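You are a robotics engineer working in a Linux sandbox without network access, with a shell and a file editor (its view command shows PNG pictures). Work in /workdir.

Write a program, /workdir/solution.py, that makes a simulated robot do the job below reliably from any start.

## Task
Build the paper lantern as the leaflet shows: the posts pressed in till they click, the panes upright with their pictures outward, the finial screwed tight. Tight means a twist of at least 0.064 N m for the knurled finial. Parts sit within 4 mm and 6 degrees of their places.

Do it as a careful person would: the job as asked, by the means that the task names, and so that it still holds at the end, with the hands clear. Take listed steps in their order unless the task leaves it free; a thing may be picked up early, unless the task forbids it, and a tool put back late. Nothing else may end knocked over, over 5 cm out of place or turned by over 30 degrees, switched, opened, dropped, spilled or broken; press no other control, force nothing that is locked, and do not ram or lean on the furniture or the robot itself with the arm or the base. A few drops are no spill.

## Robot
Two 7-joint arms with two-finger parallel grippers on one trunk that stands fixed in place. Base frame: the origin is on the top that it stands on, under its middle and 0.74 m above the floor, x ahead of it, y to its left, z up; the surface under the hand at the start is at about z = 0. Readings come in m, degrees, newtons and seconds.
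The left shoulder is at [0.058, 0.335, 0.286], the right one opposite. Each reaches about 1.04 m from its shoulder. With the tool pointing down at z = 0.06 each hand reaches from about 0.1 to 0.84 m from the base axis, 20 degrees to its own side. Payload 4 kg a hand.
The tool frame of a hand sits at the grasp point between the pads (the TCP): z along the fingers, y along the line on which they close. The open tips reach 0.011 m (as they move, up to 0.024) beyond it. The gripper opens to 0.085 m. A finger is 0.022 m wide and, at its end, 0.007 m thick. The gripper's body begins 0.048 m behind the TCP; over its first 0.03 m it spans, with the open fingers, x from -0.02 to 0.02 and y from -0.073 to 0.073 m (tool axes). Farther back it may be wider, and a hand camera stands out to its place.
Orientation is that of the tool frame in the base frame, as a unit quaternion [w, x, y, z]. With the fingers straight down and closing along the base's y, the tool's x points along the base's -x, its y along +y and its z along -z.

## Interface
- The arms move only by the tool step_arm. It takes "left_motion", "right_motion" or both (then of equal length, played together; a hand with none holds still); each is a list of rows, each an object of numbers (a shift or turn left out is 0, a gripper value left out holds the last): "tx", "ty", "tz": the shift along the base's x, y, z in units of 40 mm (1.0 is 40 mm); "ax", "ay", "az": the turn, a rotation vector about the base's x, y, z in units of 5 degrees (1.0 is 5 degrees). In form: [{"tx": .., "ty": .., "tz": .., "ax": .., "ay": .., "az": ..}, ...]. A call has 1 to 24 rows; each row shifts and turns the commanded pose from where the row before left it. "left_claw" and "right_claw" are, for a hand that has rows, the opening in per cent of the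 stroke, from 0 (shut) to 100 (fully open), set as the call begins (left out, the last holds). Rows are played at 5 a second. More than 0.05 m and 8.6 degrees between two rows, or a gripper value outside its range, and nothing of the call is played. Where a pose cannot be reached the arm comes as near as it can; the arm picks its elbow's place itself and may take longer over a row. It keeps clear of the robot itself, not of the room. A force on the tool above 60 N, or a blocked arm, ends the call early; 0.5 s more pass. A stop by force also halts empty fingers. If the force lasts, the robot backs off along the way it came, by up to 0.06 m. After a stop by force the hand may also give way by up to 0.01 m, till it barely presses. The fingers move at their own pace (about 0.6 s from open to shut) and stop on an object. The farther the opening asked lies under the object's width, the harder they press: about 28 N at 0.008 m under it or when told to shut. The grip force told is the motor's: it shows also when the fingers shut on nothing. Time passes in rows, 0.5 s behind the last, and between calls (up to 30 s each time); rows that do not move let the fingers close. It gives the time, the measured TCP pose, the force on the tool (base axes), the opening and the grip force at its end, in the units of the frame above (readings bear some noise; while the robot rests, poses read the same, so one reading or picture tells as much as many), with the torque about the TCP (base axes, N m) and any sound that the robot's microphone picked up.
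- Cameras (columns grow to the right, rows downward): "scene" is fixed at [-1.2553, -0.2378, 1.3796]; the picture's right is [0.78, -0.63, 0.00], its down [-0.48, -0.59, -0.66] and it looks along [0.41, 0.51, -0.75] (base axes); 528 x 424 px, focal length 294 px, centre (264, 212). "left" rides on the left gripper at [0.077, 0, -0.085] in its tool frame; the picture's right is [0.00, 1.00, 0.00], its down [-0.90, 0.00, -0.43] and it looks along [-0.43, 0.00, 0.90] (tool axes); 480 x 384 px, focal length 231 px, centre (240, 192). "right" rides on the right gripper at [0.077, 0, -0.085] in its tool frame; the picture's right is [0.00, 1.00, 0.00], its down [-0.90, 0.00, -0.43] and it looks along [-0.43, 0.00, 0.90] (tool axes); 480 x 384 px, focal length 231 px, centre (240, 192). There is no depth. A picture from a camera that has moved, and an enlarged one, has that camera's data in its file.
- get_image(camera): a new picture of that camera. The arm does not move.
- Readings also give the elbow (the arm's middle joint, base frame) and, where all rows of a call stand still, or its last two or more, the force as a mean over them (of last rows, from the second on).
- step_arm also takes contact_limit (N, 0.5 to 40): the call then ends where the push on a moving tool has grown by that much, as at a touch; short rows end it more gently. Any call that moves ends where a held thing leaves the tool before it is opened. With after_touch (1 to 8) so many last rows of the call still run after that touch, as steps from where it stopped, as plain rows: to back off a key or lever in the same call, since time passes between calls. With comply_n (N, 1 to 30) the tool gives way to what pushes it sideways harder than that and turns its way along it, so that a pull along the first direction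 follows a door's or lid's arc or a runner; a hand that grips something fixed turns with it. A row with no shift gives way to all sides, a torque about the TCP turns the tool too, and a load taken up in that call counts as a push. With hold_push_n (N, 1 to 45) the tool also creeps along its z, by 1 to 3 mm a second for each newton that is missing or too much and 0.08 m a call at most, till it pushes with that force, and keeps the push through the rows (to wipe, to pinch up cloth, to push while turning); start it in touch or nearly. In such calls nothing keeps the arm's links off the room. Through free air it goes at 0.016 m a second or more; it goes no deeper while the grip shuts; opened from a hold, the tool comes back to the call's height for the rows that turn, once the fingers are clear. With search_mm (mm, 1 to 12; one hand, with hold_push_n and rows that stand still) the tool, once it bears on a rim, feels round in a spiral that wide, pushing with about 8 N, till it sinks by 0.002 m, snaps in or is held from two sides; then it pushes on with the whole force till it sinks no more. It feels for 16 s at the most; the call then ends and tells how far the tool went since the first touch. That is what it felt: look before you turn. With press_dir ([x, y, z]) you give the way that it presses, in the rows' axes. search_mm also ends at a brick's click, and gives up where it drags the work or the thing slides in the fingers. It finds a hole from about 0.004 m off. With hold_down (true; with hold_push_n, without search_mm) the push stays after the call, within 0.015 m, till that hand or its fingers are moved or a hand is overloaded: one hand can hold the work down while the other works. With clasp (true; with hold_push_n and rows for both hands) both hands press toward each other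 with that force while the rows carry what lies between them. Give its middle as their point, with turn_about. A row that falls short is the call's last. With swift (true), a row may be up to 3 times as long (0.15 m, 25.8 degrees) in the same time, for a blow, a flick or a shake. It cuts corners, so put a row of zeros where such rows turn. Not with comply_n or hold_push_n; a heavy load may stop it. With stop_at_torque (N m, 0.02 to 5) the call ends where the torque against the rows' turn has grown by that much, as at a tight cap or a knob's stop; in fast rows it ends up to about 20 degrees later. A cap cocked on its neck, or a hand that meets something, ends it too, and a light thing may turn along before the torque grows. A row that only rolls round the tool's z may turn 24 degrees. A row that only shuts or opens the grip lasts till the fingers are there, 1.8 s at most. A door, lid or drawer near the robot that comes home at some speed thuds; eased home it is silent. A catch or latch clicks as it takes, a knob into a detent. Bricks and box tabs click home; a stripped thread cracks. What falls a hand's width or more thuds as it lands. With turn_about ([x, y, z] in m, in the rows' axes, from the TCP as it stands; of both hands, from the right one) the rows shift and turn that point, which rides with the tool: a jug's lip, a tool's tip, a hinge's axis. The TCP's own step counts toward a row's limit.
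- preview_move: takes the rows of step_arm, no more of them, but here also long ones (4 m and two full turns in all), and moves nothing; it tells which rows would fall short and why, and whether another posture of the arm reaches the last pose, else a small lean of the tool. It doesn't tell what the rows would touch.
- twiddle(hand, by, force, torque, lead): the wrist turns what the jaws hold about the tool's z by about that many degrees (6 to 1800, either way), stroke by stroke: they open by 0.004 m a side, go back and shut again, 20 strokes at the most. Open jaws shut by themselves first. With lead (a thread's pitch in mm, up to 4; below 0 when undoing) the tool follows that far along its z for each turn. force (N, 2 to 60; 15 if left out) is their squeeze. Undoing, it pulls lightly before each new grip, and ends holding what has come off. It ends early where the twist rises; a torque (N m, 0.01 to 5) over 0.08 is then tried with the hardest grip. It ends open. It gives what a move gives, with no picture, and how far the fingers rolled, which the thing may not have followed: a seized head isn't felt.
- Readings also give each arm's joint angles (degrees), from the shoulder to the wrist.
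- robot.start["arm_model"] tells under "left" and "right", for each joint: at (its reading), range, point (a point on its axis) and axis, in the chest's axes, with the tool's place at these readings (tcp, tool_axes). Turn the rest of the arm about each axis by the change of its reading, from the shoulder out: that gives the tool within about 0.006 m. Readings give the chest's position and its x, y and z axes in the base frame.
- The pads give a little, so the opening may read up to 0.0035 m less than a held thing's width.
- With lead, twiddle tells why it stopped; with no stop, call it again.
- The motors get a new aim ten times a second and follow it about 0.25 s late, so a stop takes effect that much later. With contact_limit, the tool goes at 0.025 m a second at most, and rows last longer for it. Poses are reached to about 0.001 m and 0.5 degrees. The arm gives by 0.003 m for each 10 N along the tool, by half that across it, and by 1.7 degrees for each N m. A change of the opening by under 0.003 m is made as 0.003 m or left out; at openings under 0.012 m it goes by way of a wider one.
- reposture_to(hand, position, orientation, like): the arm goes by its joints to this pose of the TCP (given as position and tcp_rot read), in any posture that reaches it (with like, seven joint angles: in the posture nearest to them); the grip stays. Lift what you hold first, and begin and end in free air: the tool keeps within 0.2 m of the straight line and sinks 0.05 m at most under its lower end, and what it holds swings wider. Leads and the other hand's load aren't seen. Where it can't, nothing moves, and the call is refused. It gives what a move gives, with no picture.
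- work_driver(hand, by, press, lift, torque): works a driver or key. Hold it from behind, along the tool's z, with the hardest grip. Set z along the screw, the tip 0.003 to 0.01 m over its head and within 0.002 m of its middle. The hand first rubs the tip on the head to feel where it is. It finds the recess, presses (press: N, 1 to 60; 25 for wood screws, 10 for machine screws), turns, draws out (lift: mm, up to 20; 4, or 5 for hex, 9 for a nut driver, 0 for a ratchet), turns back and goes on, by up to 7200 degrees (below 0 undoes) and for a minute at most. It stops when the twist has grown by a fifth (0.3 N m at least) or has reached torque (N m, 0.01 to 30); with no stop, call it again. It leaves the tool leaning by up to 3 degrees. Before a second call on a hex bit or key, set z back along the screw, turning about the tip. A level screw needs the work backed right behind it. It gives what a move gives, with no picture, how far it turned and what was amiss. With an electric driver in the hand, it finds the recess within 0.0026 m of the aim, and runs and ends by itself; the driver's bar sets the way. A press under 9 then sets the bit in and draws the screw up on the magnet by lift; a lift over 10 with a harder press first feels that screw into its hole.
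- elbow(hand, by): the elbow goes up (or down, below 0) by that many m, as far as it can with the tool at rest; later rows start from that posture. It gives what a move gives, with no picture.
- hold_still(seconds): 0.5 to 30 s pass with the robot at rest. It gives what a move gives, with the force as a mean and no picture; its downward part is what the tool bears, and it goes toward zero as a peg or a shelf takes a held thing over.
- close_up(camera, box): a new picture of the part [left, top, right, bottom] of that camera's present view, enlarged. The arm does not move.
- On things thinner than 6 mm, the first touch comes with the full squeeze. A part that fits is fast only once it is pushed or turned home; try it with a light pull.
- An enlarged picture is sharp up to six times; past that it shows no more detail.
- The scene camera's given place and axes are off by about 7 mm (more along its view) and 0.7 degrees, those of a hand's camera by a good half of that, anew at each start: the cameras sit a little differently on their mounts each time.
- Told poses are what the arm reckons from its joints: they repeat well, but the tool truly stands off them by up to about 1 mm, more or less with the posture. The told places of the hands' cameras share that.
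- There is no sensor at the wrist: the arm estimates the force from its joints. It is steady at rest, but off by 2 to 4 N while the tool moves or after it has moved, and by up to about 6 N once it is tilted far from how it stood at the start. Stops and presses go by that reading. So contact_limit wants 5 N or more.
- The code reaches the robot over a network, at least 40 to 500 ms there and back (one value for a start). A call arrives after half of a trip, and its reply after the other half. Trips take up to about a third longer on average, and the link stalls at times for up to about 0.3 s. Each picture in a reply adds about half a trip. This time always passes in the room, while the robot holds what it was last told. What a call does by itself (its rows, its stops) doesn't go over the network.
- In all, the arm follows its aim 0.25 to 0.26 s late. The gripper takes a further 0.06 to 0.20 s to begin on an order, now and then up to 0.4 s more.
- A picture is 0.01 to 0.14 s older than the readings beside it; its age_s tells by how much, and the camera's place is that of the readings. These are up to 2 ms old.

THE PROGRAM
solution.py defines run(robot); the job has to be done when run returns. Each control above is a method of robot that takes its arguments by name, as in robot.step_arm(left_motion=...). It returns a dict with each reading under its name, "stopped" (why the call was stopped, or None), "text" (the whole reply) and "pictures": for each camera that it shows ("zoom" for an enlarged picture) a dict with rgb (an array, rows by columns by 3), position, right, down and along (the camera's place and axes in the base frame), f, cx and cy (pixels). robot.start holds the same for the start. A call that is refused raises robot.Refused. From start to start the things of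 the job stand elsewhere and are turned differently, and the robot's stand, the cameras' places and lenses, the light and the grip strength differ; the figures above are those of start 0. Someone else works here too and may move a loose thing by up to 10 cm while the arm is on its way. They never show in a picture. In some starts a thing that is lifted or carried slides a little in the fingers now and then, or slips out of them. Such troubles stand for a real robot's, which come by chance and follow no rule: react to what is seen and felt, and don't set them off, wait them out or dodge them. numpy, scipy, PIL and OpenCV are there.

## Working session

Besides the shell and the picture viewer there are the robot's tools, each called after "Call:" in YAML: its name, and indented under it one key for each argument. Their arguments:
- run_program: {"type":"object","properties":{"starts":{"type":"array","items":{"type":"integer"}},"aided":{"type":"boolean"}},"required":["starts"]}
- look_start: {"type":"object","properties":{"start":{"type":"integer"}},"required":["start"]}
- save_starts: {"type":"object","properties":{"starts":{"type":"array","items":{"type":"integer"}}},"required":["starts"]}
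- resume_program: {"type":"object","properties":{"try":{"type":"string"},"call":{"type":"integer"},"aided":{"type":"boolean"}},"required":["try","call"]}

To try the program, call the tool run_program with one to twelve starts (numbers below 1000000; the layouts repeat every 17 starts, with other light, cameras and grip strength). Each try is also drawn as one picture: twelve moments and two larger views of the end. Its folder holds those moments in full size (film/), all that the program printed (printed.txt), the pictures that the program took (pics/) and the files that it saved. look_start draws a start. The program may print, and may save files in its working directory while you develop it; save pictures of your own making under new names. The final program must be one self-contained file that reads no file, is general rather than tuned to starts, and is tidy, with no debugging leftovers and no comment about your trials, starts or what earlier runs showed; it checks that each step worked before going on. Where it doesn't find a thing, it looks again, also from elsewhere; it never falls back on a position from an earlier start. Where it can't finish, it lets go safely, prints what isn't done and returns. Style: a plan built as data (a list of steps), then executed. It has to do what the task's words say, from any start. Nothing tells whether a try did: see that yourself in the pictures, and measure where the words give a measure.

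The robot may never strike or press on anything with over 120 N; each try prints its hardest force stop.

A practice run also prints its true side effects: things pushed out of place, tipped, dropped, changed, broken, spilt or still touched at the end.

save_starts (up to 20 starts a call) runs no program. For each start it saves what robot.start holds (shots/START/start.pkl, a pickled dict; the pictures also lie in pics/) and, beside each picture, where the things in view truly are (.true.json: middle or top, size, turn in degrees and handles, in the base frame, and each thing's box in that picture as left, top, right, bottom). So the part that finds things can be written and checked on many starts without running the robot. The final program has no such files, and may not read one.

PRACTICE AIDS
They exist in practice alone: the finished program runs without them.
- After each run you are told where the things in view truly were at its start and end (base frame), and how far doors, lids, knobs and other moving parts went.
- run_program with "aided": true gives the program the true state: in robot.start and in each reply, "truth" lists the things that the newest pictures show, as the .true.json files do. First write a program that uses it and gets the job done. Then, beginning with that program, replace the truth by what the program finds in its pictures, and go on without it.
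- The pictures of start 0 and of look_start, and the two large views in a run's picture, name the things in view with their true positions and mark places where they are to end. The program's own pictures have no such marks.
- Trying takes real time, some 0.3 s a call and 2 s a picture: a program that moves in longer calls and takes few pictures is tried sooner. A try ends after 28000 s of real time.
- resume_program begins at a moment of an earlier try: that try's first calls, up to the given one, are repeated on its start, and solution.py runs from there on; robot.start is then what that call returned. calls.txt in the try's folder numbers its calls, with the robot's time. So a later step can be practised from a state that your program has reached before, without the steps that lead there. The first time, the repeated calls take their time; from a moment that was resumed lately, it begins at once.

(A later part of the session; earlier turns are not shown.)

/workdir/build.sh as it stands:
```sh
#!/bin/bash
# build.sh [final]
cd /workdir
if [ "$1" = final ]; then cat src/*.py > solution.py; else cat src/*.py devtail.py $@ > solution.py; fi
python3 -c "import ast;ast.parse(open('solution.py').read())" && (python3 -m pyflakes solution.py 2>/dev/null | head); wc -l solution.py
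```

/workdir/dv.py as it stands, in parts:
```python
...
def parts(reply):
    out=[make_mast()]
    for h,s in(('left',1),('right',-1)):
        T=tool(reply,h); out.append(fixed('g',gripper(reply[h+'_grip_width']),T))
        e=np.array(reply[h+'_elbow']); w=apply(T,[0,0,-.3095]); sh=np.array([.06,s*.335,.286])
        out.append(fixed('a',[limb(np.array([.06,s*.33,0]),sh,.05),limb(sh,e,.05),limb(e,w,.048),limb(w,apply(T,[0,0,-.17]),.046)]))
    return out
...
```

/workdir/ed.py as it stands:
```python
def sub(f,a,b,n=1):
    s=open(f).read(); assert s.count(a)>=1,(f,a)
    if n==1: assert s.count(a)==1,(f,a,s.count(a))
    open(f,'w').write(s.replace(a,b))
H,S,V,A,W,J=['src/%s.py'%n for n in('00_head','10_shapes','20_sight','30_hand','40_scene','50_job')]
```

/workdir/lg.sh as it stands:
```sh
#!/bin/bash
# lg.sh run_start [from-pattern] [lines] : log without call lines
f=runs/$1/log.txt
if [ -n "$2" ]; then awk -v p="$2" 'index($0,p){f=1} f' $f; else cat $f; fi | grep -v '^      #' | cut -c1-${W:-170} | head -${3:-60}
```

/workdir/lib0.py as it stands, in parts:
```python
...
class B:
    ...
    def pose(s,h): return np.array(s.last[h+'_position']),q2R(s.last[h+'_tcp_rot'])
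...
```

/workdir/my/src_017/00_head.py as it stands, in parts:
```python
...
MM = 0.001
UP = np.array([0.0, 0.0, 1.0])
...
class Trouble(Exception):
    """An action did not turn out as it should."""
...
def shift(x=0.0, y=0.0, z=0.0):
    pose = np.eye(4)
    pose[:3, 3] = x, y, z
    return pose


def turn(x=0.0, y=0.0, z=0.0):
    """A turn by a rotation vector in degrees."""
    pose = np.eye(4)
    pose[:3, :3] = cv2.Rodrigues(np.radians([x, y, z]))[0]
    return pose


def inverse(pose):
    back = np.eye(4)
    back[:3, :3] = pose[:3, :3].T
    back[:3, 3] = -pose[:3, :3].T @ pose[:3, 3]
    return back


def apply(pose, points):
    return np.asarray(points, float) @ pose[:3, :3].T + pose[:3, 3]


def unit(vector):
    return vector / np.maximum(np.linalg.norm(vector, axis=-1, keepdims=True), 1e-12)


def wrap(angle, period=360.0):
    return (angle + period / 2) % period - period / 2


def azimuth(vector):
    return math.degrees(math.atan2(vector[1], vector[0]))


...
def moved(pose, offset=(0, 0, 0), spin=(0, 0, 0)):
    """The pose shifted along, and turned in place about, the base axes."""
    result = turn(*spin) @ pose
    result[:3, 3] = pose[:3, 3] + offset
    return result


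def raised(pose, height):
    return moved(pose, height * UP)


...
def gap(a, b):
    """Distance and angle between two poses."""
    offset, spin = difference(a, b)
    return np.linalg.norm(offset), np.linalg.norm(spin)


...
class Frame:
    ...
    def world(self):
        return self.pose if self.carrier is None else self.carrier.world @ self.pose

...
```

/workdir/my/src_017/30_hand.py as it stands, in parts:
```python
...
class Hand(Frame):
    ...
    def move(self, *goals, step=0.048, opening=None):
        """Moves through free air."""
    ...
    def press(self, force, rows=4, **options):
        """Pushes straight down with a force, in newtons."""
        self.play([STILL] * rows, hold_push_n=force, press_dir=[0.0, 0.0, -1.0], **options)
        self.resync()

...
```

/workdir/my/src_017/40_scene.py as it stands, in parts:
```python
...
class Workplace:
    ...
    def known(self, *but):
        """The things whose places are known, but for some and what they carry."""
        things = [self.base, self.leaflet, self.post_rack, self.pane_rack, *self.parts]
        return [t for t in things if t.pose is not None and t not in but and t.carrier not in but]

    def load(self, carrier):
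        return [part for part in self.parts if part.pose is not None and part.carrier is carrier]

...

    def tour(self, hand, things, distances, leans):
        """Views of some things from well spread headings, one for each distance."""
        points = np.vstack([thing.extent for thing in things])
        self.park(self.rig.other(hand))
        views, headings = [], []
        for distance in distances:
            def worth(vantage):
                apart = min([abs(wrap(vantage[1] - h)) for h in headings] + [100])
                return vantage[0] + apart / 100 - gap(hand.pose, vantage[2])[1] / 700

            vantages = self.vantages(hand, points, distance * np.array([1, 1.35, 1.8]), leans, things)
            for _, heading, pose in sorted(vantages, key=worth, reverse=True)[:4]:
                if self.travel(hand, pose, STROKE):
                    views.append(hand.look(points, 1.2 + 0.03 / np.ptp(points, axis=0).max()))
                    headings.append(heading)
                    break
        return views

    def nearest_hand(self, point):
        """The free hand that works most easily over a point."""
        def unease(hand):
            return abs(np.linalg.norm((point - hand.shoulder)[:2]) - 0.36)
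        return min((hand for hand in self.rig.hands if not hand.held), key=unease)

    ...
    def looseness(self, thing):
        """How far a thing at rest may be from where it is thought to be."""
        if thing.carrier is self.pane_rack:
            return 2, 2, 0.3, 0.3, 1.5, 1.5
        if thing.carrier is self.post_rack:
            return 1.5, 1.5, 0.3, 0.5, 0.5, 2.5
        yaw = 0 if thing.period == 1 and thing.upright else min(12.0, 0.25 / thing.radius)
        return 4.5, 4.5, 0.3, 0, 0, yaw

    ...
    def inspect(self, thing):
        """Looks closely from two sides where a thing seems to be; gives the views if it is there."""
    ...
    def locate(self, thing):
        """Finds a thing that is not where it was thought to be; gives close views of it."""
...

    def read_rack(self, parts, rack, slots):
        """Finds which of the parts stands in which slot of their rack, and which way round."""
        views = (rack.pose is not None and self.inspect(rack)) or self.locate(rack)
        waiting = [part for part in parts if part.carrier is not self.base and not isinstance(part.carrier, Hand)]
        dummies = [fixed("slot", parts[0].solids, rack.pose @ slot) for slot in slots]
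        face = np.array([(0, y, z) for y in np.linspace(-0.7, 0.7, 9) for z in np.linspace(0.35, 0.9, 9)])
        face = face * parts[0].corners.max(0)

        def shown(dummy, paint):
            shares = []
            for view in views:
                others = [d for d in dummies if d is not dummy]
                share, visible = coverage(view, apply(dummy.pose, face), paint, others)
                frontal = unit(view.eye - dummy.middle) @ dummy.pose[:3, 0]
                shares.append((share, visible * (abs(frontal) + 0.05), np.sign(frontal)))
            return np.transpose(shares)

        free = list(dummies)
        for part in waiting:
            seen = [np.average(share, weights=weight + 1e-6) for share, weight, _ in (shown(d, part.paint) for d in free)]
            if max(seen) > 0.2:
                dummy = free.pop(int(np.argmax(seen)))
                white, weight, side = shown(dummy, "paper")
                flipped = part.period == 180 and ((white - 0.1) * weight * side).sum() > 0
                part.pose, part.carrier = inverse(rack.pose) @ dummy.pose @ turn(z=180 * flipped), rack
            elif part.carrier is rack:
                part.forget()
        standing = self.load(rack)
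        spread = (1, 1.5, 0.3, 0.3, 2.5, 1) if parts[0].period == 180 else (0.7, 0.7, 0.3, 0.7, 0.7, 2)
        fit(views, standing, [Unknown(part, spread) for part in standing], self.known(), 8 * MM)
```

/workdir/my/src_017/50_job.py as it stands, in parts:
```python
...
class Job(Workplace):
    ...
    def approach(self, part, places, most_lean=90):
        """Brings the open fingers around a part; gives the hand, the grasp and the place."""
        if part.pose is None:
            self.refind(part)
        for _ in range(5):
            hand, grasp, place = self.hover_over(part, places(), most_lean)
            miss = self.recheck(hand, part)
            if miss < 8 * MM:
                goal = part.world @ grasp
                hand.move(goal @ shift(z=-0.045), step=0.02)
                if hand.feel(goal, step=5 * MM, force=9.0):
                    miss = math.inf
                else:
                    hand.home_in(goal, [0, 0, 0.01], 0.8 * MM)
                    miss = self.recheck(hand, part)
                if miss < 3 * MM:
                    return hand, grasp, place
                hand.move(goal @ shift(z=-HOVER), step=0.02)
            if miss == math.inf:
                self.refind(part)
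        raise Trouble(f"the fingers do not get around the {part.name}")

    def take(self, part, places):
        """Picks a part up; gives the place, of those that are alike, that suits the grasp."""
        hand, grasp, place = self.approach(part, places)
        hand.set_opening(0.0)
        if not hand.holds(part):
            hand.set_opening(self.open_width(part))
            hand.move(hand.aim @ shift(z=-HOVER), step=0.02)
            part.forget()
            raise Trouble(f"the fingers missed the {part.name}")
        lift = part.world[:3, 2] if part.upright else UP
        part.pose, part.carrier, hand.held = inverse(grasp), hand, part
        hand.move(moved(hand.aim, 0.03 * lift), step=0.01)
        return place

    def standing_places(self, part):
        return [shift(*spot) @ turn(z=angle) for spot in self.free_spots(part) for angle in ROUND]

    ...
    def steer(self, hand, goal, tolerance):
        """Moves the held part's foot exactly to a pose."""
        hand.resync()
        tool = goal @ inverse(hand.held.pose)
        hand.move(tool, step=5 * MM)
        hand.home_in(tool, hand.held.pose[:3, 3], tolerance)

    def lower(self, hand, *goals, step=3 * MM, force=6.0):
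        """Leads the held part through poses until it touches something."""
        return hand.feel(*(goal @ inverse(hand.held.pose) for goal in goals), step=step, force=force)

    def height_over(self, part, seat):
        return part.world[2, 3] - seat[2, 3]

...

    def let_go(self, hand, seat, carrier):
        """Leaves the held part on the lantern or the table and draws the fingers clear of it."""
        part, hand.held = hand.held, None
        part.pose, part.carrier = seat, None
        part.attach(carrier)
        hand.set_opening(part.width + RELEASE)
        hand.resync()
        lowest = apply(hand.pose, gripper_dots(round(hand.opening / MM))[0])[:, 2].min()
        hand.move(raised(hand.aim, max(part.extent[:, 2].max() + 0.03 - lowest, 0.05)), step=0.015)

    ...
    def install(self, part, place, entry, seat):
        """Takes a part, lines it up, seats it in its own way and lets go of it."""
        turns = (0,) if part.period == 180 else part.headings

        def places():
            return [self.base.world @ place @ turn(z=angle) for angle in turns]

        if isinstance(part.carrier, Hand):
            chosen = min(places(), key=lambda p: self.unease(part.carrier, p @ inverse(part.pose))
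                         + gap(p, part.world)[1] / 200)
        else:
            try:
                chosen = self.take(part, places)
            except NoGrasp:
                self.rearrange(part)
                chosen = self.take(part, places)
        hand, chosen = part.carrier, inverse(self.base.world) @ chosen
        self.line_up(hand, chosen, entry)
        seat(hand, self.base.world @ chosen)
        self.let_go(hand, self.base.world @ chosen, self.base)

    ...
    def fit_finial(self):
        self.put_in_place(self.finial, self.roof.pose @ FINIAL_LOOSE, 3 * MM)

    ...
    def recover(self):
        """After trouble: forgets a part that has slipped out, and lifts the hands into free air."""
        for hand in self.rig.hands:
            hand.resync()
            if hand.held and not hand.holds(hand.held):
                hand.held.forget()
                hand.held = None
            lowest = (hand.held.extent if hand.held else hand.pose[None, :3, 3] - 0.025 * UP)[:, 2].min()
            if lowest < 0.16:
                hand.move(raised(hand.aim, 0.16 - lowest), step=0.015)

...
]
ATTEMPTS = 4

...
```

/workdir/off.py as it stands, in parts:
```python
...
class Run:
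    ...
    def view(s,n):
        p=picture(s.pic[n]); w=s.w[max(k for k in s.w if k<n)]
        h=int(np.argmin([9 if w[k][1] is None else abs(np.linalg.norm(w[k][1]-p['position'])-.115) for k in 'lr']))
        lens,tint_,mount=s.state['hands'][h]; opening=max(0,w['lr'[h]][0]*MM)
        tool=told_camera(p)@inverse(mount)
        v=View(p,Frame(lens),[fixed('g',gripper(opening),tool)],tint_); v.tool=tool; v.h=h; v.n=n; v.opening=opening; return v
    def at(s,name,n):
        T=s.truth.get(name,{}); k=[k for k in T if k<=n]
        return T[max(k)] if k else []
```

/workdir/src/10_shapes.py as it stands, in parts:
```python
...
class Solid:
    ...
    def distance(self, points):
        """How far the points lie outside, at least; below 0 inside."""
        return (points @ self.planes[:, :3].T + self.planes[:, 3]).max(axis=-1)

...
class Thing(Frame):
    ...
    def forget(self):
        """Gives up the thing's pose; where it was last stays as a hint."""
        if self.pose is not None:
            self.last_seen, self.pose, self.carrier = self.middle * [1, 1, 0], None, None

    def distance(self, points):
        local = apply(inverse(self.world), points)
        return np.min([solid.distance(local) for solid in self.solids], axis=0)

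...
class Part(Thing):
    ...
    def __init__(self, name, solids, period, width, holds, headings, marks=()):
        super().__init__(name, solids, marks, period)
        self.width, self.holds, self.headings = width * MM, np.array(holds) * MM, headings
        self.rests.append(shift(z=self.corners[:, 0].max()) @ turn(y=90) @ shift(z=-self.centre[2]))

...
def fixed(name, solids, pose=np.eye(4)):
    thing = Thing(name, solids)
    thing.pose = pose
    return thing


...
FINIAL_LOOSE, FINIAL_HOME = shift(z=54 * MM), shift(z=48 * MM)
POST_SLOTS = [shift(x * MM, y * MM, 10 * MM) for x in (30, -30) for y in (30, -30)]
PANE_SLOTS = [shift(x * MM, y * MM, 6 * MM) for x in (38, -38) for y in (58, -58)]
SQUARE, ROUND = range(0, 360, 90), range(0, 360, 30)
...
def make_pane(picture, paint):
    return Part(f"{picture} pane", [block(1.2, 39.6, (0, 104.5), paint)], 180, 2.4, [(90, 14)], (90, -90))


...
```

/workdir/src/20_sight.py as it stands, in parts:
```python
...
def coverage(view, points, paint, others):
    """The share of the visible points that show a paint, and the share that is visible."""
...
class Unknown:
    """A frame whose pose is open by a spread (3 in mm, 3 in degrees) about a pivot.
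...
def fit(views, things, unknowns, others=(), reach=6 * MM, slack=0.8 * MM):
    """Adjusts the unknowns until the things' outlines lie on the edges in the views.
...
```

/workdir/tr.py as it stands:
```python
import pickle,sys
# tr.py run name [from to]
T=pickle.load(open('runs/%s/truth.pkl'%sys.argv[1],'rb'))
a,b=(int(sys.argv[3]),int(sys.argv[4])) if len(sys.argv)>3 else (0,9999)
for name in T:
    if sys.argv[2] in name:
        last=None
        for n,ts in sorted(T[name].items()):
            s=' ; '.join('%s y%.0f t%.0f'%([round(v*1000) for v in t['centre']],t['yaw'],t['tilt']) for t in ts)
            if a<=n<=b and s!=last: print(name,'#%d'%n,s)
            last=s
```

```bash
cd /workdir && cat > o_side.py <<'E'
from off import *
PANE_PAINTS = {"house": "yellow", "moon": "blue", "tree": "green", "star": "red"}
for d in sorted(glob.glob('runs/01[67]_*')):
    if not os.path.exists(d+'/state_11.pkl'): continue
    r=Run(d[5:]); a=pickle.load(open(d+'/state_10.pkl','rb')); st=pickle.load(open(d+'/state_11.pkl','rb'))
    vs=[r.view(n) for n in r.pic if a['call']<n<=st['call']][-2:]
    rack=st['things'][3][0]; P=[]
    for i,(k,p) in enumerate(PANE_PAINTS.items()):
        t=make_pane(k,p); t.pose=rack@st['things'][9+i][0]; P.append(t)
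    face = np.array([(0, y, z) for y in np.linspace(-0.7, 0.7, 9) for z in np.linspace(0.35, 0.9, 9)])*P[0].corners.max(0)
    o=[]
    for t in P:
        yaw=r.at(t.name,st['call'])[0]['yaw']; ok=abs(wrap(azimuth(t.pose[:3,0])-yaw-90))<30
        for v in vs:
            w,vis=coverage(v,apply(t.pose,face),'paper',[u for u in P if u is not t]); c,_=coverage(v,apply(t.pose,face),t.paint,[u for u in P if u is not t])
            f=unit(v.eye-t.middle)@t.pose[:3,0]*(1 if ok else -1)
            o.append('%s%s f%+.2f v%.1f w%.2f c%.2f'%(t.name[0],'' if ok else '!',f,vis,w,c))
    print(d[5:],' | '.join(o))
E
python3 o_side.py
```

```text
016_start121 h f+0.46 v1.0 w0.00 c0.99 | h f-0.25 v1.0 w0.27 c0.56 | m f+0.63 v1.0 w0.00 c0.99 | m f+0.01 v1.0 w0.04 c0.34 | t f+0.61 v1.0 w0.00 c0.99 | t f+0.01 v1.0 w0.00 c0.86 | s f+0.58 v1.0 w0.00 c0.99 | s f-0.11 v1.0 w0.07 c0.69
016_start127 h f-0.03 v1.0 w0.00 c0.92 | h f+0.09 v1.0 w0.00 c0.99 | m f+0.17 v1.0 w0.00 c0.97 | m f+0.30 v1.0 w0.00 c0.98 | t f+0.19 v1.0 w0.00 c1.00 | t f+0.29 v1.0 w0.00 c1.00 | s f+0.06 v1.0 w0.00 c1.00 | s f+0.19 v1.0 w0.00 c1.00
017_start136 h f-0.14 v1.0 w0.10 c0.49 | h f-0.72 v1.0 w0.18 c0.64 | m f+0.09 v1.0 w0.00 c0.99 | m f-0.56 v1.0 w0.22 c0.38 | t f+0.07 v1.0 w0.00 c0.99 | t f-0.58 v1.0 w0.28 c0.71 | s! f-0.05 v1.0 w0.00 c0.83 | s! f-0.61 v1.0 w0.09 c0.78
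017_start140 h f+0.15 v1.0 w0.00 c1.00 | h f+0.29 v1.0 w0.00 c1.00 | m f+0.38 v1.0 w0.00 c0.99 | m f+0.41 v1.0 w0.00 c0.99 | t f+0.33 v1.0 w0.00 c1.00 | t f+0.47 v1.0 w0.00 c1.00 | s f+0.30 v1.0 w0.00 c0.99 | s f+0.34 v1.0 w0.00 c0.99
017_start147 h f+0.31 v1.0 w0.00 c0.99 | h f+0.13 v1.0 w0.00 c0.99 | m f+0.53 v1.0 w0.00 c0.98 | m f+0.29 v1.0 w0.00 c0.97 | t f+0.47 v1.0 w0.00 c1.00 | t f+0.34 v1.0 w0.00 c1.00 | s f+0.48 v1.0 w0.00 c1.00 | s f+0.20 v1.0 w0.00 c1.00
017_start151 h f+0.39 v1.0 w0.00 c1.00 | h f-0.00 v1.0 w0.00 c0.48 | m f+0.51 v1.0 w0.00 c0.96 | m f+0.23 v1.0 w0.00 c0.99 | t f+0.57 v1.0 w0.00 c1.00 | t f+0.19 v1.0 w0.00 c1.00 | s f+0.46 v1.0 w0.00 c1.00 | s f+0.13 v1.0 w0.00 c1.00
```

```bash
cd /workdir && W=200 ./lg.sh 017_start151 'STEP sliding in the star' 16;  python3 tr.py 017_start151 star | cut -c1-100; python3 tr.py 017_start136 star | cut -c1-100 | tail -3
```

```text
STEP sliding in the star pane t703 call 417
   grasp star pane left pick (241.5 35.8 106.0|y57.9 t176.8) strain 0.17 place (254.7 -199.0 127.2|y-90.2 t179.8) strain 0.00
   fit086 t710 star pane 0.95 (245.7 32.4 6.2|y147.7 t3.7) | star [0.7,0.5,0,0,0.4,-0.2] cpu0.0
   home_in [-0.6  0.4  0.6] -> [-0.6  0.4  0.6] ang 0.26
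   fit087 t714 star pane 0.95 (245.2 32.3 6.3|y147.7 t3.6) | star [0.3,0.4,0.1,0,-0.1,0] cpu0.0
   fit088 t725 base 0.85 (299.6 -200.5 1.3|y-0.2 t0.2) post 0.69  post 0.71  post 0.91  post 0.73  | base[-0.3,-1.0,0,0,0,-0.1] cpu0.1
   fit089 t735 star pane 0.73 (254.2 -199.0 148.4|y-0.1 t0.3) base 0.88  post 0.72  post 0.69  post 0.89  post 0.86  | base[-0.5,0.3,0,0.1,0.1,0] View[1.0,0.1,1.6,-0.1,0.1,0] star [-0.1,0.6,0.3,-0.6,0
   home_in [ 1.5  0.7 -0.7] -> [ 0.8  1.  -0.4] ang 0.57
   fit090 t755 star pane 0.78 (254.3 -199.7 25.7|y-0.4 t0.3) base 0.81  post 0.53  post 0.58  post 0.86  post 0.62  | base[0.2,0.3,-0.2,0.1,0,0] View[1.0,-0.5,1.1,-0.2,0.2,-0.2] star [0.1,0,-1.3,0,0.3
STEP putting on the roof t755 call 454
   grasp roof right pick (426.8 -443.7 56.5|y-0.0 t180.0) strain 0.23 place (299.4 -200.0 181.5|y-0.3 t179.9) strain 0.00
   fit091 t766 roof 0.88 (429.9 -445.3 0.2|y1.2 t0.0) | roof[3.2,-1.6,0.2,0,0,1.2] cpu0.1
   home_in [-0.1  0.1 -0.4] -> [-0.1  0.1 -0.4] ang 0.17
   fit092 t770 roof 0.76 (430.0 -445.3 0.5|y1.4 t0.0) | roof[0,-0.1,0.3,0,0,0.2] cpu0.0
   fit093 t778 base 0.38 (299.9 -199.4 1.0|y0.0 t0.1) post 0.66  post 0.82  post 0.00  post 0.00  | base[0.7,0.5,0,0,0,0.3] cpu0.1
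   fit094 t786 roof 0.84 (299.7 -199.0 148.8|y-0.1 t0.3) base 0.60  post 0.91  post 0.78  post 0.87  post 0.00  | base[0,0.2,-0.2,0,-0.1,0] View[0.2,-0.6,-0.1,0,0.1,0.1] roof[0.1,-0.5,-0.7,0.2,-0.1,0.
star pane #1 [244, 33, 58] y-122 t3
star pane #426 [244, 33, 58] y-122 t4
star pane #427 [241, 34, 88] y-123 t4
star pane #429 [255, -199, 211] y90 t0
star pane #432 [255, -200, 201] y90 t0
star pane #442 [255, -199, 201] y90 t0
star pane #444 [254, -198, 193] y90 t4
star pane #445 [255, -197, 192] y90 t4
star pane #447 [256, -197, 193] y90 t4
star pane #448 [255, -198, 193] y90 t4
star pane #449 [255, -201, 165] y90 t0
star pane #450 [255, -200, 78] y90 t0
star pane #451 [256, -201, 78] y90 t0
star pane #405 [251, 174, 163] y45 t0
star pane #406 [251, 174, 78] y45 t0
star pane #407 [252, 174, 78] y45 t0
```

```bash
cd /workdir && W=210 ./lg.sh 017_start151 'STEP sliding in the house' 44 | grep -v home_in | cut -c1-150; python3 tr.py 017_start151 'pane rack'
```

```text
STEP sliding in the house pane t512 call 303
   grasp house pane right pick (189.3 -69.1 106.0|y57.9 t175.7) strain 0.18 place (344.8 -200.0 127.6|y-90.0 t179.8) strain 0.01
   fit063 t516 house pane 0.94 (184.3 -65.2 6.2|y-32.1 t3.3) | house[-0.3,-0.5,0,0,0.9,0] cpu0.0
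   fit064 t522 house pane 0.94 (184.3 -65.5 6.2|y-32.0 t3.2) | house[-0.1,0.3,0,0,0.1,0.1] cpu0.0
   fit065 t534 base 0.70 (299.6 -199.8 1.7|y0.2 t0.2) post 0.80  post 0.60  post 0.83  post 0.76  | base[0,0.4,0,0,0,0.2] cpu0.1
   fit066 t546 house pane 0.92 (344.6 -199.0 148.9|y-179.5 t0.2) base 0.81  post 0.91  post 0.81  post 0.87  post 0.84  | base[-0.4,0.4,-0.9,0.2,0,-0.
   fit067 t562 house pane 0.96 (344.8 -199.7 25.7|y-179.7 t0.6) base 0.82  post 0.87  post 0.65  post 0.81  post 0.91  | base[0.4,-0.3,0.1,0,-0.1,0] V
STEP sliding in the moon pane t562 call 331
   grasp moon pane right pick (184.6 70.5 105.5|y58.1 t174.6) strain 0.00 place (299.7 -154.9 127.0|y0.0 t179.9) strain 0.00
   fit068 t578 moon pane 0.91 (175.8 77.2 6.0|y-33.7 t5.6) | moon [1.5,-0.8,0,0,-0.2,-1.8] cpu0.0
   fit069 t582 moon pane 0.82 (176.2 80.8 6.0|y-33.7 t6.4) | moon [0.8,-3.2,-0.1,0,-0.8,0] cpu0.0
   grasp moon pane right pick (185.5 74.6 105.4|y56.3 t173.6) strain 0.00 place (299.7 -154.9 127.0|y0.0 t179.9) strain 0.00
   fit070 t586 moon pane 0.84 (174.7 78.9 6.1|y-34.9 t7.1) | moon [-0.4,2.5,0.1,0,-0.7,-1.2] cpu0.0
   fit071 t591 moon pane 0.78 (170.5 81.7 6.6|y-35.5 t10.1) | moon [2.4,-0.1,0,0,-3.0,-0.6] cpu0.0
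   grasp moon pane right pick (185.0 71.8 105.0|y54.5 t169.9) strain 0.00 place (299.7 -154.9 127.0|y0.0 t179.9) strain 0.00
   fit072 t594 moon pane 0.66 (170.1 81.8 7.0|y-41.1 t12.7) | moon [-1.9,1.2,0,0,-2.5,-5.6] cpu0.0
   fit073 t599 moon pane 0.50 (167.0 80.8 7.5|y-45.6 t15.0) | moon [0.2,3.5,0,-0.1,-2.3,-4.4] cpu0.0
   fit074 t607 pane rack 0.84 (181.6 4.9 0.5|y148.0 t0.0) | pane [0.4,0.5,0.2,0,0,0.1] cpu0.0
   fit075 t607 moon pane 0.95 (178.9 75.2 6.1|y-32.4 t2.8) tree pane 0.88  star pane 0.96  | moon [1.5,-0.3,-0.4,-0.1,-2.8,-0.4] tree [1.6,0.1,-0.4,0,
   grasp moon pane right pick (183.0 72.5 106.0|y57.6 t177.2) strain 0.00 place (299.7 -154.9 127.0|y0.0 t179.9) strain 0.00
   fit076 t612 moon pane 0.94 (178.4 75.3 6.1|y-31.8 t3.2) | moon [0.1,0.1,0,0,-0.4,0.6] cpu0.0
   fit077 t616 moon pane 0.93 (178.4 75.0 6.1|y-31.9 t3.2) | moon [-0.1,0.3,0,0,0.1,-0.1] cpu0.0
   fit078 t624 base 0.75 (299.9 -199.4 0.9|y0.1 t0.1) post 0.64  post 0.72  post 0.58  post 0.88  | base[0.3,0.3,0,0,0,0] cpu0.1
   fit079 t631 moon pane 0.75 (299.2 -153.8 149.5|y-89.7 t0.2) base 0.76  post 0.87  post 0.84  post 0.88  post 0.92  | base[0.2,0.3,0.1,0,-0.1,0] Vie
   fit080 t646 moon pane 0.96 (300.2 -153.9 26.0|y-90.0 t0.2) base 0.70  post 0.86  post 0.93  post 0.89  post 0.93  | base[0.1,0.1,0.1,0,0,0] View[0.
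STEP sliding in the tree pane t646 call 385
   grasp tree pane left pick (121.5 -26.1 105.9|y-122.0 t177.1) strain 0.00 place (300.1 -244.2 127.0|y0.0 t179.9) strain 0.04
   fit081 t664 tree pane 0.95 (116.0 -23.8 6.1|y-32.3 t3.6) | tree [0.2,0.9,0,0,-0.7,-0.3] cpu0.0
   fit082 t668 tree pane 0.95 (116.2 -23.4 6.1|y-32.1 t3.7) | tree [0,-0.5,0,0,-0.1,0.1] cpu0.0
   fit083 t677 base 0.79 (299.9 -199.2 1.1|y-0.2 t0.1) post 0.74  post 0.61  post 0.87  post 0.91  | base[-0.4,-0.2,0,0,0,-0.3] cpu0.1
   fit084 t683 tree pane 0.92 (297.8 -243.7 150.0|y89.6 t0.1) base 0.77  post 0.72  post 0.81  post 0.86  post 0.90  | base[-0.2,-0.4,0.3,-0.2,0,0.1] 
   fit085 t703 tree pane 0.79 (299.7 -245.5 26.0|y90.0 t0.4) base 0.78  post 0.73  post 0.70  post 0.91  post 0.90  | base[0.2,0.1,-0.1,-0.1,0,-0.1] V
STEP sliding in the star pane t703 call 417
   grasp star pane left pick (241.5 35.8 106.0|y57.9 t176.8) strain 0.17 place (254.7 -199.0 127.2|y-90.2 t179.8) strain 0.00
   fit086 t710 star pane 0.95 (245.7 32.4 6.2|y147.7 t3.7) | star [0.7,0.5,0,0,0.4,-0.2] cpu0.0
pane rack #11 [182, 4, 11] y-122 t0
pane rack #427 [181, 4, 11] y-122 t0
```

```bash
cd /workdir && python3 - <<'E'
import glob,pickle,numpy as np
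for f in sorted(glob.glob('runs/01[4567]_*/state_11.pkl')):
    st=pickle.load(open(f,'rb'))['things']
    if st[9][1]!='pane rack' and st[12][1]!='pane rack': continue
    print(f[5:17],[(st[i][0][:3,3]*1000).round(1).tolist()+[round(float(np.degrees(st[i][0][0,2])),1)] for i in range(9,13) if st[i][1]=='pane rack'])
E
```

```text
014_start2/s [[-39.8, 57.9, 5.7, 2.7], [-41.0, -58.6, 4.6, 3.4], [40.0, 57.9, 6.2, -3.2]]
016_start121 [[39.6, -58.1, 6.2, 3.6], [-39.6, 58.0, 6.1, 3.0], [-41.2, -58.0, 4.5, 4.1], [40.0, 58.1, 6.3, -3.0]]
016_start127 [[-40.5, 63.0, 5.8, -2.9], [40.9, -58.0, 5.9, -4.7], [39.6, 58.8, 6.0, -4.1], [-39.1, -58.0, 6.1, 1.7]]
017_start136 [[-39.6, 58.0, 5.7, -3.7], [39.9, -58.2, 5.8, -3.3], [39.9, 57.8, 5.9, -3.3], [-40.5, -58.2, 5.5, 3.3]]
017_start140 [[39.9, -59.4, 6.1, 3.3], [-42.4, 57.3, 5.2, 5.4], [-42.2, -59.7, 5.3, 5.2], [39.5, 57.3, 5.8, -2.9]]
017_start147 [[39.8, -57.3, 6.5, 3.5], [-41.4, 59.1, 5.4, 4.8], [-41.7, -57.4, 5.2, 5.0], [40.0, 59.2, 6.2, -3.1]]
017_start151 [[-38.4, 57.7, 6.0, -4.2], [41.5, -58.0, 5.7, -5.3], [41.2, 58.3, 5.4, -4.7], [-39.9, -58.3, 6.2, 2.9]]
```

```bash
cd /workdir && for d in runs/01[34567]_*; do n=$(grep -c "_claw': 0.0}" $d/log.txt); s=$(grep -c 'TROUBLE.*left the fingers' $d/log.txt); echo -n "${d:5}:$s/$n "; done; echo; grep -B1 -h 'TROUBLE.*left the fingers' runs/01[34567]_*/log.txt | cut -c1-200
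```

```text
013_start2:0/0 014_start2:0/10 015_start119:0/0 015_start120:0/15 015_start121:1/4 015_start122:0/1 015_start123:0/15 015_start125:0/1 015_start127:0/15 015_start130:0/1 015_start131:0/1 015_start132:0/0 015_start134:0/0 015_start135:0/1 016_start119:0/15 016_start120:1/6 016_start121:1/13 016_start123:0/7 016_start127:0/13 016_start130:0/4 016_start132:0/15 016_start134:1/7 017_start136:0/14 017_start137:0/0 017_start138:0/1 017_start140:1/15 017_start142:0/5 017_start147:0/14 017_start149:0/1 017_start151:0/13 
      #110 t172.9 step l n4  P[360.9, 570.3, 60.6] F[0.4, -1.0, -1.8] w0.0 J7 68 stopped in row 4 (left hand): the held thing left the tool; the commanded pose is now the measured one
   TROUBLE t173 the finial has left the fingers
--
      #249 t404.5 step l n13  P[345.0, 54.1, 281.4] F[-0.7, 0.1, 1.2] w0.0 J26,16,-24,95,6,71,-50 heard: thud | stopped in row 13 (left hand): the held thing left the tool; the commanded pose is now t
   TROUBLE t404 the post has left the fingers
--
      #163 t272.0 step l n4  P[196.5, -259.1, 164.5] F[1.6, 0.4, -0.7] w0.0 J-83,-55,-126,61,-43,82,17 stopped in row 4 (left hand): the held thing left the tool; the commanded pose is now the measure
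   TROUBLE t272 the post has left the fingers
--
      #172 t292.7 step r n4  P[313.4, -390.9, 165.4] F[-1.6, -0.1, -1.6] w0.0 J-26,6,-13,131,2,42,-9 stopped in row 4 (right hand): the held thing left the tool; the commanded pose is now the measured
   TROUBLE t293 the post has left the fingers
--
      #226 t370.8 step r n24 {'contact_limit': 8.0} P[263.3, -44.7, 170.1] F[0.6, -2.4, 0.6] w0.0 J18,28,-38,107,5,60,-57 stopped in row 23 (right hand): the held thing left the tool; the commanded po
   TROUBLE t371 the post has left the fingers
```

```bash
cd /workdir && python3 - <<'E'
from ed import *
sub(S,'for x in (38, -38) for y in (58, -58)','for x in (39.7, -39.7) for y in (58, -58)')
sub(S,'''        self.rests.append(shift(z=self.corners''','''        self.slipped = False
        self.rests.append(shift(z=self.corners''')

s=open(W).read()
a=s.index('    def read_rack(')
s=s[:a]+'''    def read_rack(self, parts, rack, slots):
        """Finds which of the parts stands in which slot of their rack, and which way round."""
        views = (rack.pose is not None and self.inspect(rack)) or self.locate(rack)
        flat = rack is self.pane_rack
        dummies = [fixed("slot", parts[0].solids, rack.pose @ slot) for slot in slots]
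        if flat:
            views += self.tour(self.nearest_hand(rack.middle), dummies, (0.36,), (-25, -10), rack.pose[:3, 0])
        face = np.array([(0, y, z) for y in np.linspace(-0.7, 0.7, 9) for z in np.linspace(0.35, 0.9, 9)])

        def shown(thing, paint, neighbours):
            """For each view the share of a paint in a thing's middle, and a weight signed by the side seen."""
            found = []
            for view in views:
                points = apply(thing.world, face * thing.corners.max(0))
                share, visible = coverage(view, points, paint, [n for n in neighbours if n is not thing])
                frontal = unit(view.eye - thing.middle) @ thing.world[:3, 0] if flat else 1.0
                found.append((share, visible * frontal ** 3))
            return np.transpose(found)

        free = list(dummies)
        for part in parts:
            if part.carrier is self.base or isinstance(part.carrier, Hand):
                continue
            shares = [shown(dummy, part.paint, dummies) for dummy in free]
            shares = [np.average(share, weights=np.abs(weight) + 1e-6) for share, weight in shares]
            if max(shares) > 0.2:
                part.pose, part.carrier = inverse(rack.pose) @ free.pop(int(np.argmax(shares))).pose, rack
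            elif part.carrier is rack:
                part.forget()
        standing = self.load(rack)
        spread = (0.6, 1.5, 0.3, 0.3, 3, 0.7) if flat else (0.7, 0.7, 0.3, 0.7, 0.7, 2)
        fit(views, standing, [Unknown(part, spread) for part in standing], self.known(), 8 * MM)
        for pane in standing if flat else ():
            coloured, weight = shown(pane, pane.paint, standing)
            white, _ = shown(pane, "paper", standing)
            if (np.minimum(1 - coloured + white, 0.3) - 0.14) @ weight > 0:
                pane.pose = pane.pose @ turn(z=180)
'''
open(W,'w').write(s)
sub(W,'''    def tour(self, hand, things, distances, leans):
        """Views of some things from well spread headings, one for each distance."""''','''    def tour(self, hand, things, distances, leans, along=np.zeros(3)):
        """Views of some things, one for each distance, from well spread headings or along a line."""''')
sub(W,'''                return vantage[0] + apart / 100 - gap(hand.pose, vantage[2])[1] / 700
''','''                facing = abs((vantage[2] @ hand.camera)[:3, 2] @ along)
                return vantage[0] + apart / 100 + 2 * facing - gap(hand.pose, vantage[2])[1] / 700
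''')
sub(W,'''            return 2, 2, 0.3, 0.3, 1.5, 1.5''','''            return 1.2, 1.5, 0.3, 0.3, 1.2, 1''')

sub(J,'''                if miss < 3 * MM:
                    return hand, grasp, place''','''                if miss < 5 * MM:
                    return hand, grasp, place''')
sub(J,'''        lift = part.world[:3, 2] if part.upright else UP
        part.pose, part.carrier, hand.held = inverse(grasp), hand, part
        hand.move(moved(hand.aim, 0.03 * lift), step=0.01)
''','''        part.pose, part.carrier, hand.held = inverse(grasp), hand, part
        # A part that leans in its slot is set straight as it is drawn out.
        now = hand.aim @ part.pose
        straight = moved(now, spin=np.degrees(np.cross(now[:3, 2], UP))) if now[2, 2] > 0.99 else now
        hand.move(*(raised(straight, height) @ grasp for height in (4 * MM, 0.03)), step=0.01)
''')
sub(J,'''    def let_go(self''','''    def seat_finial(self, hand, seat):
        """Feels the top of the stud with the finial's rim, then finds where it sinks below that."""
        def height(x, y):
            goal = moved(seat, (turn(z=azimuth(hand.pose[:3, 1])) @ [y, x, 0, 0])[:3] * MM)
            if self.height_over(hand.held, goal) < 5 * MM:
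                hand.move(raised(hand.aim, 4 * MM), step=2 * MM)
            self.steer(hand, raised(goal, 7 * MM), 0.4 * MM)
            self.lower(hand, raised(goal, -4 * MM), step=2 * MM, force=5.0)
            hand.press(6, rows=6)
            return hand.pose[2, 3]

        stud = height(0, 7)
        if not any(height(x, y) < stud - 1.5 * MM for x, y in ((0, 0), (2, 0), (-2, 0), (0, 2), (0, -2))):
            raise Trouble("the finial does not go onto its stud")

    def let_go(self''')
sub(J,'''self.roof.pose @ FINIAL_LOOSE, 3 * MM)''','''self.roof.pose @ FINIAL_LOOSE, 3 * MM, self.seat_finial)''')
sub(J,'''        if isinstance(part.carrier, Hand):
            chosen = min(''','''        slipped, part.slipped = part.slipped, False
        if slipped and np.linalg.norm((part.last_seen - places()[0][:3, 3])[:2]) < 0.015:
            # It may have dropped right into its place; the look that follows will tell.
            part.pose, part.carrier = place, self.base
            return
        if isinstance(part.carrier, Hand):
            chosen = min(''')
sub(J,'''                hand.held.forget()
                hand.held = None''','''                hand.held.forget()
                hand.held.slipped, hand.held = True, None''')
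sub(J,'ATTEMPTS = 4','ATTEMPTS = 5')
E
./build.sh
```

```text
2030 solution.py
```

Call:
run_program:
  starts: [137,138,142,147,149,151]
  aided: true

```text
start 137: the program ran to its end; ended at 1307 s after 622 calls; force stops 0; side effects: none; picture: runs/019_start137/film.png
truly, at the start (base frame, m): battery tea light middle [0.242, -0.278, 0.019], turned 176.0 degrees; star pane middle [0.268, 0.406, 0.058], turned -90.0 degrees; tree pane middle [0.194, 0.29, 0.058], turned -90.0 degrees; moon pane middle [0.194, 0.406, 0.058], turned -90.0 degrees; house pane middle [0.274, 0.29, 0.058], turned -90.0 degrees; lantern roof middle [0.378, -0.084, 0.029], turned -174.0 degrees; grooved post middle [0.211, -0.047, 0.069], turned -126.0 degrees; grooved post middle [0.259, -0.082, 0.069], turned -126.0 degrees; grooved post middle [0.176, -0.096, 0.069], turned -126.0 degrees; grooved post middle [0.224, -0.131, 0.069], turned -126.0 degrees; knurled finial middle [0.437, 0.181, 0.012], turned 46.0 degrees; folded pink t-shirt middle [0.539, 0.435, 0.031], turned 91.0 degrees; folded pink t-shirt middle [0.54, 0.443, 0.01], turned 89.0 degrees; pane rack middle [0.231, 0.348, 0.011], turned -90.0 degrees; leaflet middle [0.604, 0.08, 0.133], turned -90.0 degrees; lantern base middle [0.3, 0.1, 0.013], turned -90.0 degrees
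truly, at the end (base frame, m): battery tea light middle [0.3, 0.099, 0.039], turned 175.0 degrees; star pane middle [0.255, 0.099, 0.078], turned -90.0 degrees; tree pane middle [0.299, 0.056, 0.078], turned 0.0 degrees; moon pane middle [0.301, 0.145, 0.078], turned 180.0 degrees; house pane middle [0.344, 0.1, 0.078], turned 90.0 degrees; lantern roof middle [0.3, 0.1, 0.153], turned -179.0 degrees; grooved post middle [0.345, 0.145, 0.073], turned -90.0 degrees; grooved post middle [0.345, 0.055, 0.073], turned -90.0 degrees; grooved post middle [0.255, 0.055, 0.073], turned -90.0 degrees; grooved post middle [0.255, 0.145, 0.073], turned -91.0 degrees; knurled finial middle [0.3, 0.1, 0.188], turned -73.0 degrees; teal pen cap middle [0.501, -0.574, 0.036], turned 90.0 degrees; leaflet middle [0.296, -0.785, 0.133], turned 90.0 degrees; folded pink t-shirt middle [0.539, 0.435, 0.031], turned 91.0 degrees; peg board middle [0.53, -0.6, 0.012], turned 90.0 degrees; brass ring middle [0.56, -0.574, 0.016], turned 90.0 degrees
finding the posts: the post rack is nowhere to be seen
sliding in the house pane: the house pane sticks in the grooves
The lantern is built.

start 138: the program ran to its end; ended at 725 s after 425 calls; force stops 0; side effects: none; picture: runs/019_start138/film.png
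truly, at the start (base frame, m): battery tea light middle [0.421, -0.313, 0.019], turned 31.0 degrees; star pane middle [0.301, 0.34, 0.058], turned -75.0 degrees; tree pane middle [0.26, 0.208, 0.058], turned -75.0 degrees; moon pane middle [0.23, 0.32, 0.058], turned -75.0 degrees; house pane middle [0.337, 0.229, 0.058], turned -75.0 degrees; lantern roof middle [0.405, -0.2, 0.029], turned -90.0 degrees; grooved post middle [0.196, -0.26, 0.069], turned -67.0 degrees; grooved post middle [0.251, -0.236, 0.069], turned -67.0 degrees; knurled finial middle [0.43, 0.017, 0.012], turned 55.0 degrees; leaflet middle [0.604, -0.02, 0.133], turned -90.0 degrees; folded pink t-shirt middle [0.539, 0.335, 0.031], turned 91.0 degrees; folded pink t-shirt middle [0.54, 0.344, 0.01], turned 89.0 degrees; teal pen cap middle [0.501, -0.674, 0.036], turned 90.0 degrees; lantern base middle [0.3, 0.0, 0.013], turned -90.0 degrees; brass ring middle [0.56, -0.674, 0.016], turned 90.0 degrees; post rack middle [0.236, -0.275, 0.011], turned -67.0 degrees
truly, at the end (base frame, m): battery tea light middle [0.3, 0.002, 0.039], turned 31.0 degrees; star pane middle [0.301, 0.34, 0.058], turned -75.0 degrees; tree pane middle [0.259, 0.209, 0.058], turned -75.0 degrees; moon pane middle [0.547, -0.5, 0.001], turned 89.0 degrees; house pane middle [0.344, 0.002, 0.078], turned 90.0 degrees; lantern roof middle [0.405, -0.2, 0.029], turned -90.0 degrees; grooved post middle [0.345, 0.046, 0.073], turned -90.0 degrees; grooved post middle [0.344, -0.044, 0.073], turned -90.0 degrees; grooved post middle [0.254, -0.044, 0.073], turned 0.0 degrees; grooved post middle [0.254, 0.046, 0.073], turned -90.0 degrees; knurled finial middle [0.44, 0.17, 0.016], turned -42.0 degrees; teal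 pen cap middle [0.501, -0.674, 0.036], turned 90.0 degrees; pink t-shirt middle [0.528, 0.684, 0.03], its own corners (two of the hem, then the upper outer ends) [[0.563, 0.672, 0.002], [0.554, 0.614, 0.002], [0.573, 0.651, 0.023], [0.494, 0.683, 0.002]], the middle of its top edge [0.496, 0.62, 0.002], 21% lying open
sliding in the house pane: the house pane sticks in the grooves
sliding in the house pane: the house pane sticks in the grooves
sliding in the moon pane: the moon pane sticks in the grooves
sliding in the moon pane: the moon pane sticks in the grooves
sliding in the moon pane: the moon pane sticks in the grooves
sliding in the moon pane: the moon pane sticks in the grooves
sliding in the moon pane: the moon pane sticks in the grooves
Not done: sliding in the moon pane; sliding in the tree pane; sliding in the star pane; putting on the roof; putting on the finial; screwing the finial tight; standing clear

start 142: the program ran to its end; ended at 852 s after 437 calls; force stops 0; side effects: none; picture: runs/019_start142/film.png
truly, at the start (base frame, m): battery tea light middle [0.181, -0.292, 0.019], turned 179.0 degrees; star pane middle [0.287, 0.358, 0.058], turned -98.0 degrees; tree pane middle [0.198, 0.253, 0.058], turned -98.0 degrees; moon pane middle [0.214, 0.368, 0.058], turned -98.0 degrees; house pane middle [0.277, 0.243, 0.058], turned -98.0 degrees; lantern roof middle [0.35, -0.175, 0.029], turned -80.0 degrees; grooved post middle [0.059, -0.129, 0.069], turned -73.0 degrees; grooved post middle [0.117, -0.111, 0.069], turned -73.0 degrees; grooved post middle [0.077, -0.186, 0.069], turned -73.0 degrees; grooved post middle [0.134, -0.168, 0.069], turned -73.0 degrees; knurled finial middle [0.366, 0.077, 0.012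], turned -53.0 degrees; leaflet middle [0.554, 0.03, 0.133], turned -90.0 degrees; folded pink t-shirt middle [0.489, 0.385, 0.031], turned 91.0 degrees; pane rack middle [0.243, 0.306, 0.011], turned -98.0 degrees; folded pink t-shirt middle [0.49, 0.394, 0.01], turned 89.0 degrees; lantern base middle [0.25, 0.05, 0.013], turned -90.0 degrees
truly, at the end (base frame, m): battery tea light middle [0.251, 0.05, 0.039], turned 179.0 degrees; star pane middle [0.205, 0.051, 0.078], turned -90.0 degrees; tree pane middle [0.25, 0.006, 0.078], turned 0.0 degrees; moon pane middle [0.25, 0.096, 0.078], turned 180.0 degrees; house pane middle [0.295, 0.05, 0.078], turned 90.0 degrees; lantern roof middle [0.25, 0.051, 0.153], turned -89.0 degrees; grooved post middle [0.295, 0.005, 0.073], turned -89.0 degrees; grooved post middle [0.295, 0.095, 0.073], turned -90.0 degrees; grooved post middle [0.205, 0.005, 0.073], turned 0.0 degrees; grooved post middle [0.205, 0.095, 0.073], turned -90.0 degrees; knurled finial middle [0.25, 0.051, 0.188], turned 90.0 degrees; teal pen cap middle [0.451, -0.624, 0.036], turned 90.0 degrees; brass ring middle [0.51, -0.624, 0.016], turned 90.0 degrees; peg board middle [0.48, -0.65, 0.012], turned 90.0 degrees; pink t-shirt middle [0.478, 0.734, 0.03], its own corners (two of the hem, then the upper outer ends) [[0.513, 0.722, 0.002], [0.504, 0.664, 0.002], [0.522, 0.701, 0.023], [0.444, 0.733, 0.002]], the middle of its top edge [0.446, 0.67, 0.002], 21% lying open; leaflet middle [0.247, -0.835, 0.133], turned 90.0 degrees
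The lantern is built.

start 147: the program ran to its end; ended at 1083 s after 453 calls; force stops 0; side effects: none; picture: runs/019_start147/film.png
truly, at the start (base frame, m): battery tea light middle [0.195, 0.117, 0.019], turned -164.0 degrees; star pane middle [0.27, 0.354, 0.058], turned -67.0 degrees; moon pane middle [0.202, 0.326, 0.058], turned -67.0 degrees; house pane middle [0.321, 0.25, 0.058], turned -67.0 degrees; lantern roof middle [0.411, -0.245, 0.029], turned -162.0 degrees; grooved post middle [0.162, -0.122, 0.069], turned -78.0 degrees; grooved post middle [0.221, -0.11, 0.069], turned -78.0 degrees; grooved post middle [0.175, -0.181, 0.069], turned -78.0 degrees; grooved post middle [0.234, -0.168, 0.069], turned -78.0 degrees; knurled finial middle [0.436, 0.02, 0.012], turned -177.0 degrees; folded pink t-shirt middle [0.539, 0.335, 0.031], turned 91.0 degrees; leaflet middle [0.604, -0.02, 0.133], turned -90.0 degrees; folded pink t-shirt middle [0.54, 0.343, 0.01], turned 89.0 degrees; pane rack middle [0.259, 0.287, 0.011], turned -67.0 degrees; lantern base middle [0.3, 0.0, 0.013], turned -90.0 degrees; post rack middle [0.198, -0.145, 0.011], turned -78.0 degrees
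truly, at the end (base frame, m): battery tea light middle [0.3, 0.001, 0.039], turned -165.0 degrees; star pane middle [0.256, 0.0, 0.078], turned -90.0 degrees; tree pane middle [0.301, -0.045, 0.078], turned 0.0 degrees; moon pane middle [0.3, 0.045, 0.078], turned 180.0 degrees; house pane middle [0.345, -0.001, 0.078], turned 90.0 degrees; lantern roof middle [0.3, 0.0, 0.153], turned -180.0 degrees; grooved post middle [0.255, -0.045, 0.073], turned -90.0 degrees; grooved post middle [0.345, -0.045, 0.073], turned -90.0 degrees; grooved post middle [0.255, 0.045, 0.073], turned -90.0 degrees; grooved post middle [0.345, 0.045, 0.073], turned -90.0 degrees; knurled finial middle [0.3, 0.0, 0.188], turned 88.0 degrees; teal pen cap middle [0.501, -0.674, 0.036], turned 90.0 degrees; pink t-shirt middle [0.529, 0.683, 0.03], its own corners (two of the hem, then the upper outer ends) [[0.564, 0.672, 0.002], [0.554, 0.614, 0.002], [0.573, 0.651, 0.023], [0.494, 0.683, 0.002]], the middle of its top edge [0.496, 0.62, 0.002], 21% lying open
The lantern is built.

start 149: the program ran to its end; ended at 564 s after 333 calls; force stops 0; side effects: none; picture: runs/019_start149/film.png
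truly, at the start (base frame, m): battery tea light middle [0.37, 0.046, 0.019], turned -123.0 degrees; star pane middle [0.259, 0.411, 0.058], turned -107.0 degrees; tree pane middle [0.154, 0.321, 0.058], turned -107.0 degrees; moon pane middle [0.187, 0.432, 0.058], turned -107.0 degrees; house pane middle [0.231, 0.298, 0.058], turned -107.0 degrees; lantern roof middle [0.334, -0.174, 0.029], turned -88.0 degrees; grooved post middle [0.157, -0.019, 0.069], turned -118.0 degrees; grooved post middle [0.21, -0.047, 0.069], turned -118.0 degrees; grooved post middle [0.129, -0.072, 0.069], turned -118.0 degrees; grooved post middle [0.182, -0.1, 0.069], turned -118.0 degrees; knurled finial middle [0.379, 0.119, 0.012], turned -10.0 degrees; leaflet middle [0.554, 0.08, 0.133], turned -90.0 degrees; lantern base middle [0.25, 0.1, 0.013], turned -90.0 degrees; folded pink t-shirt middle [0.489, 0.435, 0.031], turned 91.0 degrees; folded pink t-shirt middle [0.49, 0.443, 0.01], turned 89.0 degrees; post rack middle [0.169, -0.06, 0.011], turned -118.0 degrees
truly, at the end (base frame, m): battery tea light middle [0.251, 0.1, 0.039], turned -123.0 degrees; star pane middle [0.257, 0.411, 0.058], turned -107.0 degrees; tree pane middle [0.153, 0.321, 0.058], turned -107.0 degrees; moon pane middle [0.251, 0.145, 0.078], turned -180.0 degrees; house pane middle [0.295, 0.1, 0.078], turned 90.0 degrees; lantern roof middle [0.334, -0.174, 0.029], turned -88.0 degrees; grooved post middle [0.295, 0.145, 0.073], turned -90.0 degrees; grooved post middle [0.295, 0.055, 0.073], turned -90.0 degrees; grooved post middle [0.205, 0.145, 0.073], turned -90.0 degrees; grooved post middle [0.205, 0.055, 0.073], turned -90.0 degrees; knurled finial middle [0.35, 0.271, 0.016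], turned -111.0 degrees; teal pen cap middle [0.451, -0.574, 0.036], turned 90.0 degrees; leaflet middle [0.246, -0.785, 0.133], turned 90.0 degrees; brass ring middle [0.51, -0.574, 0.016], turned 90.0 degrees; folded pink t-shirt middle [0.489, 0.435, 0.031], turned 91.0 degrees; peg board middle [0.48, -0.6, 0.012], turned 90.0 degrees
pressing in post 4: the post has left the fingers
sliding in the tree pane: no hand can take the tree pane where it is
sliding in the tree pane: no hand can take the tree pane where it is
sliding in the tree pane: no hand can take the tree pane where it is
sliding in the tree pane: no hand can take the tree pane where it is
sliding in the tree pane: no hand can take the tree pane where it is
Not done: sliding in the tree pane; sliding in the star pane; putting on the roof; putting on the finial; screwing the finial tight; standing clear

start 151: the program ran to its end; ended at 1000 s after 483 calls; force stops 0; side effects: none; picture: runs/019_start151/film.png
truly, at the start (base frame, m): battery tea light middle [0.39, -0.076, 0.019], turned 7.0 degrees; star pane middle [0.244, 0.033, 0.058], turned -122.0 degrees; tree pane middle [0.119, -0.025, 0.058], turned -122.0 degrees; moon pane middle [0.181, 0.073, 0.058], turned -122.0 degrees; house pane middle [0.187, -0.068, 0.058], turned -122.0 degrees; lantern roof middle [0.43, -0.446, 0.029], turned -89.0 degrees; grooved post middle [0.258, -0.369, 0.069], turned -110.0 degrees; grooved post middle [0.314, -0.39, 0.069], turned -110.0 degrees; grooved post middle [0.237, -0.425, 0.069], turned -110.0 degrees; grooved post middle [0.293, -0.446, 0.069], turned -110.0 degrees; leaflet middle [0.604, -0.22, 0.133], turned -90.0 degrees; folded pink t-shirt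 middle [0.539, 0.135, 0.031], turned 91.0 degrees; folded pink t-shirt middle [0.54, 0.143, 0.01], turned 89.0 degrees; teal pen cap middle [0.501, -0.874, 0.036], turned 90.0 degrees; post rack middle [0.275, -0.408, 0.011], turned -110.0 degrees; brass ring middle [0.56, -0.874, 0.016], turned 90.0 degrees
truly, at the end (base frame, m): battery tea light middle [0.3, -0.201, 0.039], turned 7.0 degrees; star pane middle [0.256, -0.201, 0.078], turned -90.0 degrees; tree pane middle [0.301, -0.245, 0.078], turned 0.0 degrees; moon pane middle [0.3, -0.155, 0.078], turned 180.0 degrees; house pane middle [0.344, -0.199, 0.078], turned 90.0 degrees; lantern roof middle [0.3, -0.2, 0.153], turned -89.0 degrees; grooved post middle [0.255, -0.245, 0.073], turned -90.0 degrees; grooved post middle [0.345, -0.245, 0.073], turned -90.0 degrees; grooved post middle [0.345, -0.155, 0.073], turned -90.0 degrees; grooved post middle [0.255, -0.155, 0.073], turned -90.0 degrees; knurled finial middle [0.3, -0.2, 0.188], turned -104.0 degrees; pink t-shirt middle [0.529, 0.483, 0.03], its own corners (two of the hem, then the upper outer ends) [[0.564, 0.472, 0.002], [0.554, 0.414, 0.002], [0.573, 0.451, 0.023], [0.494, 0.483, 0.002]], the middle of its top edge [0.496, 0.42, 0.002], 21% lying open
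The lantern is built.
```

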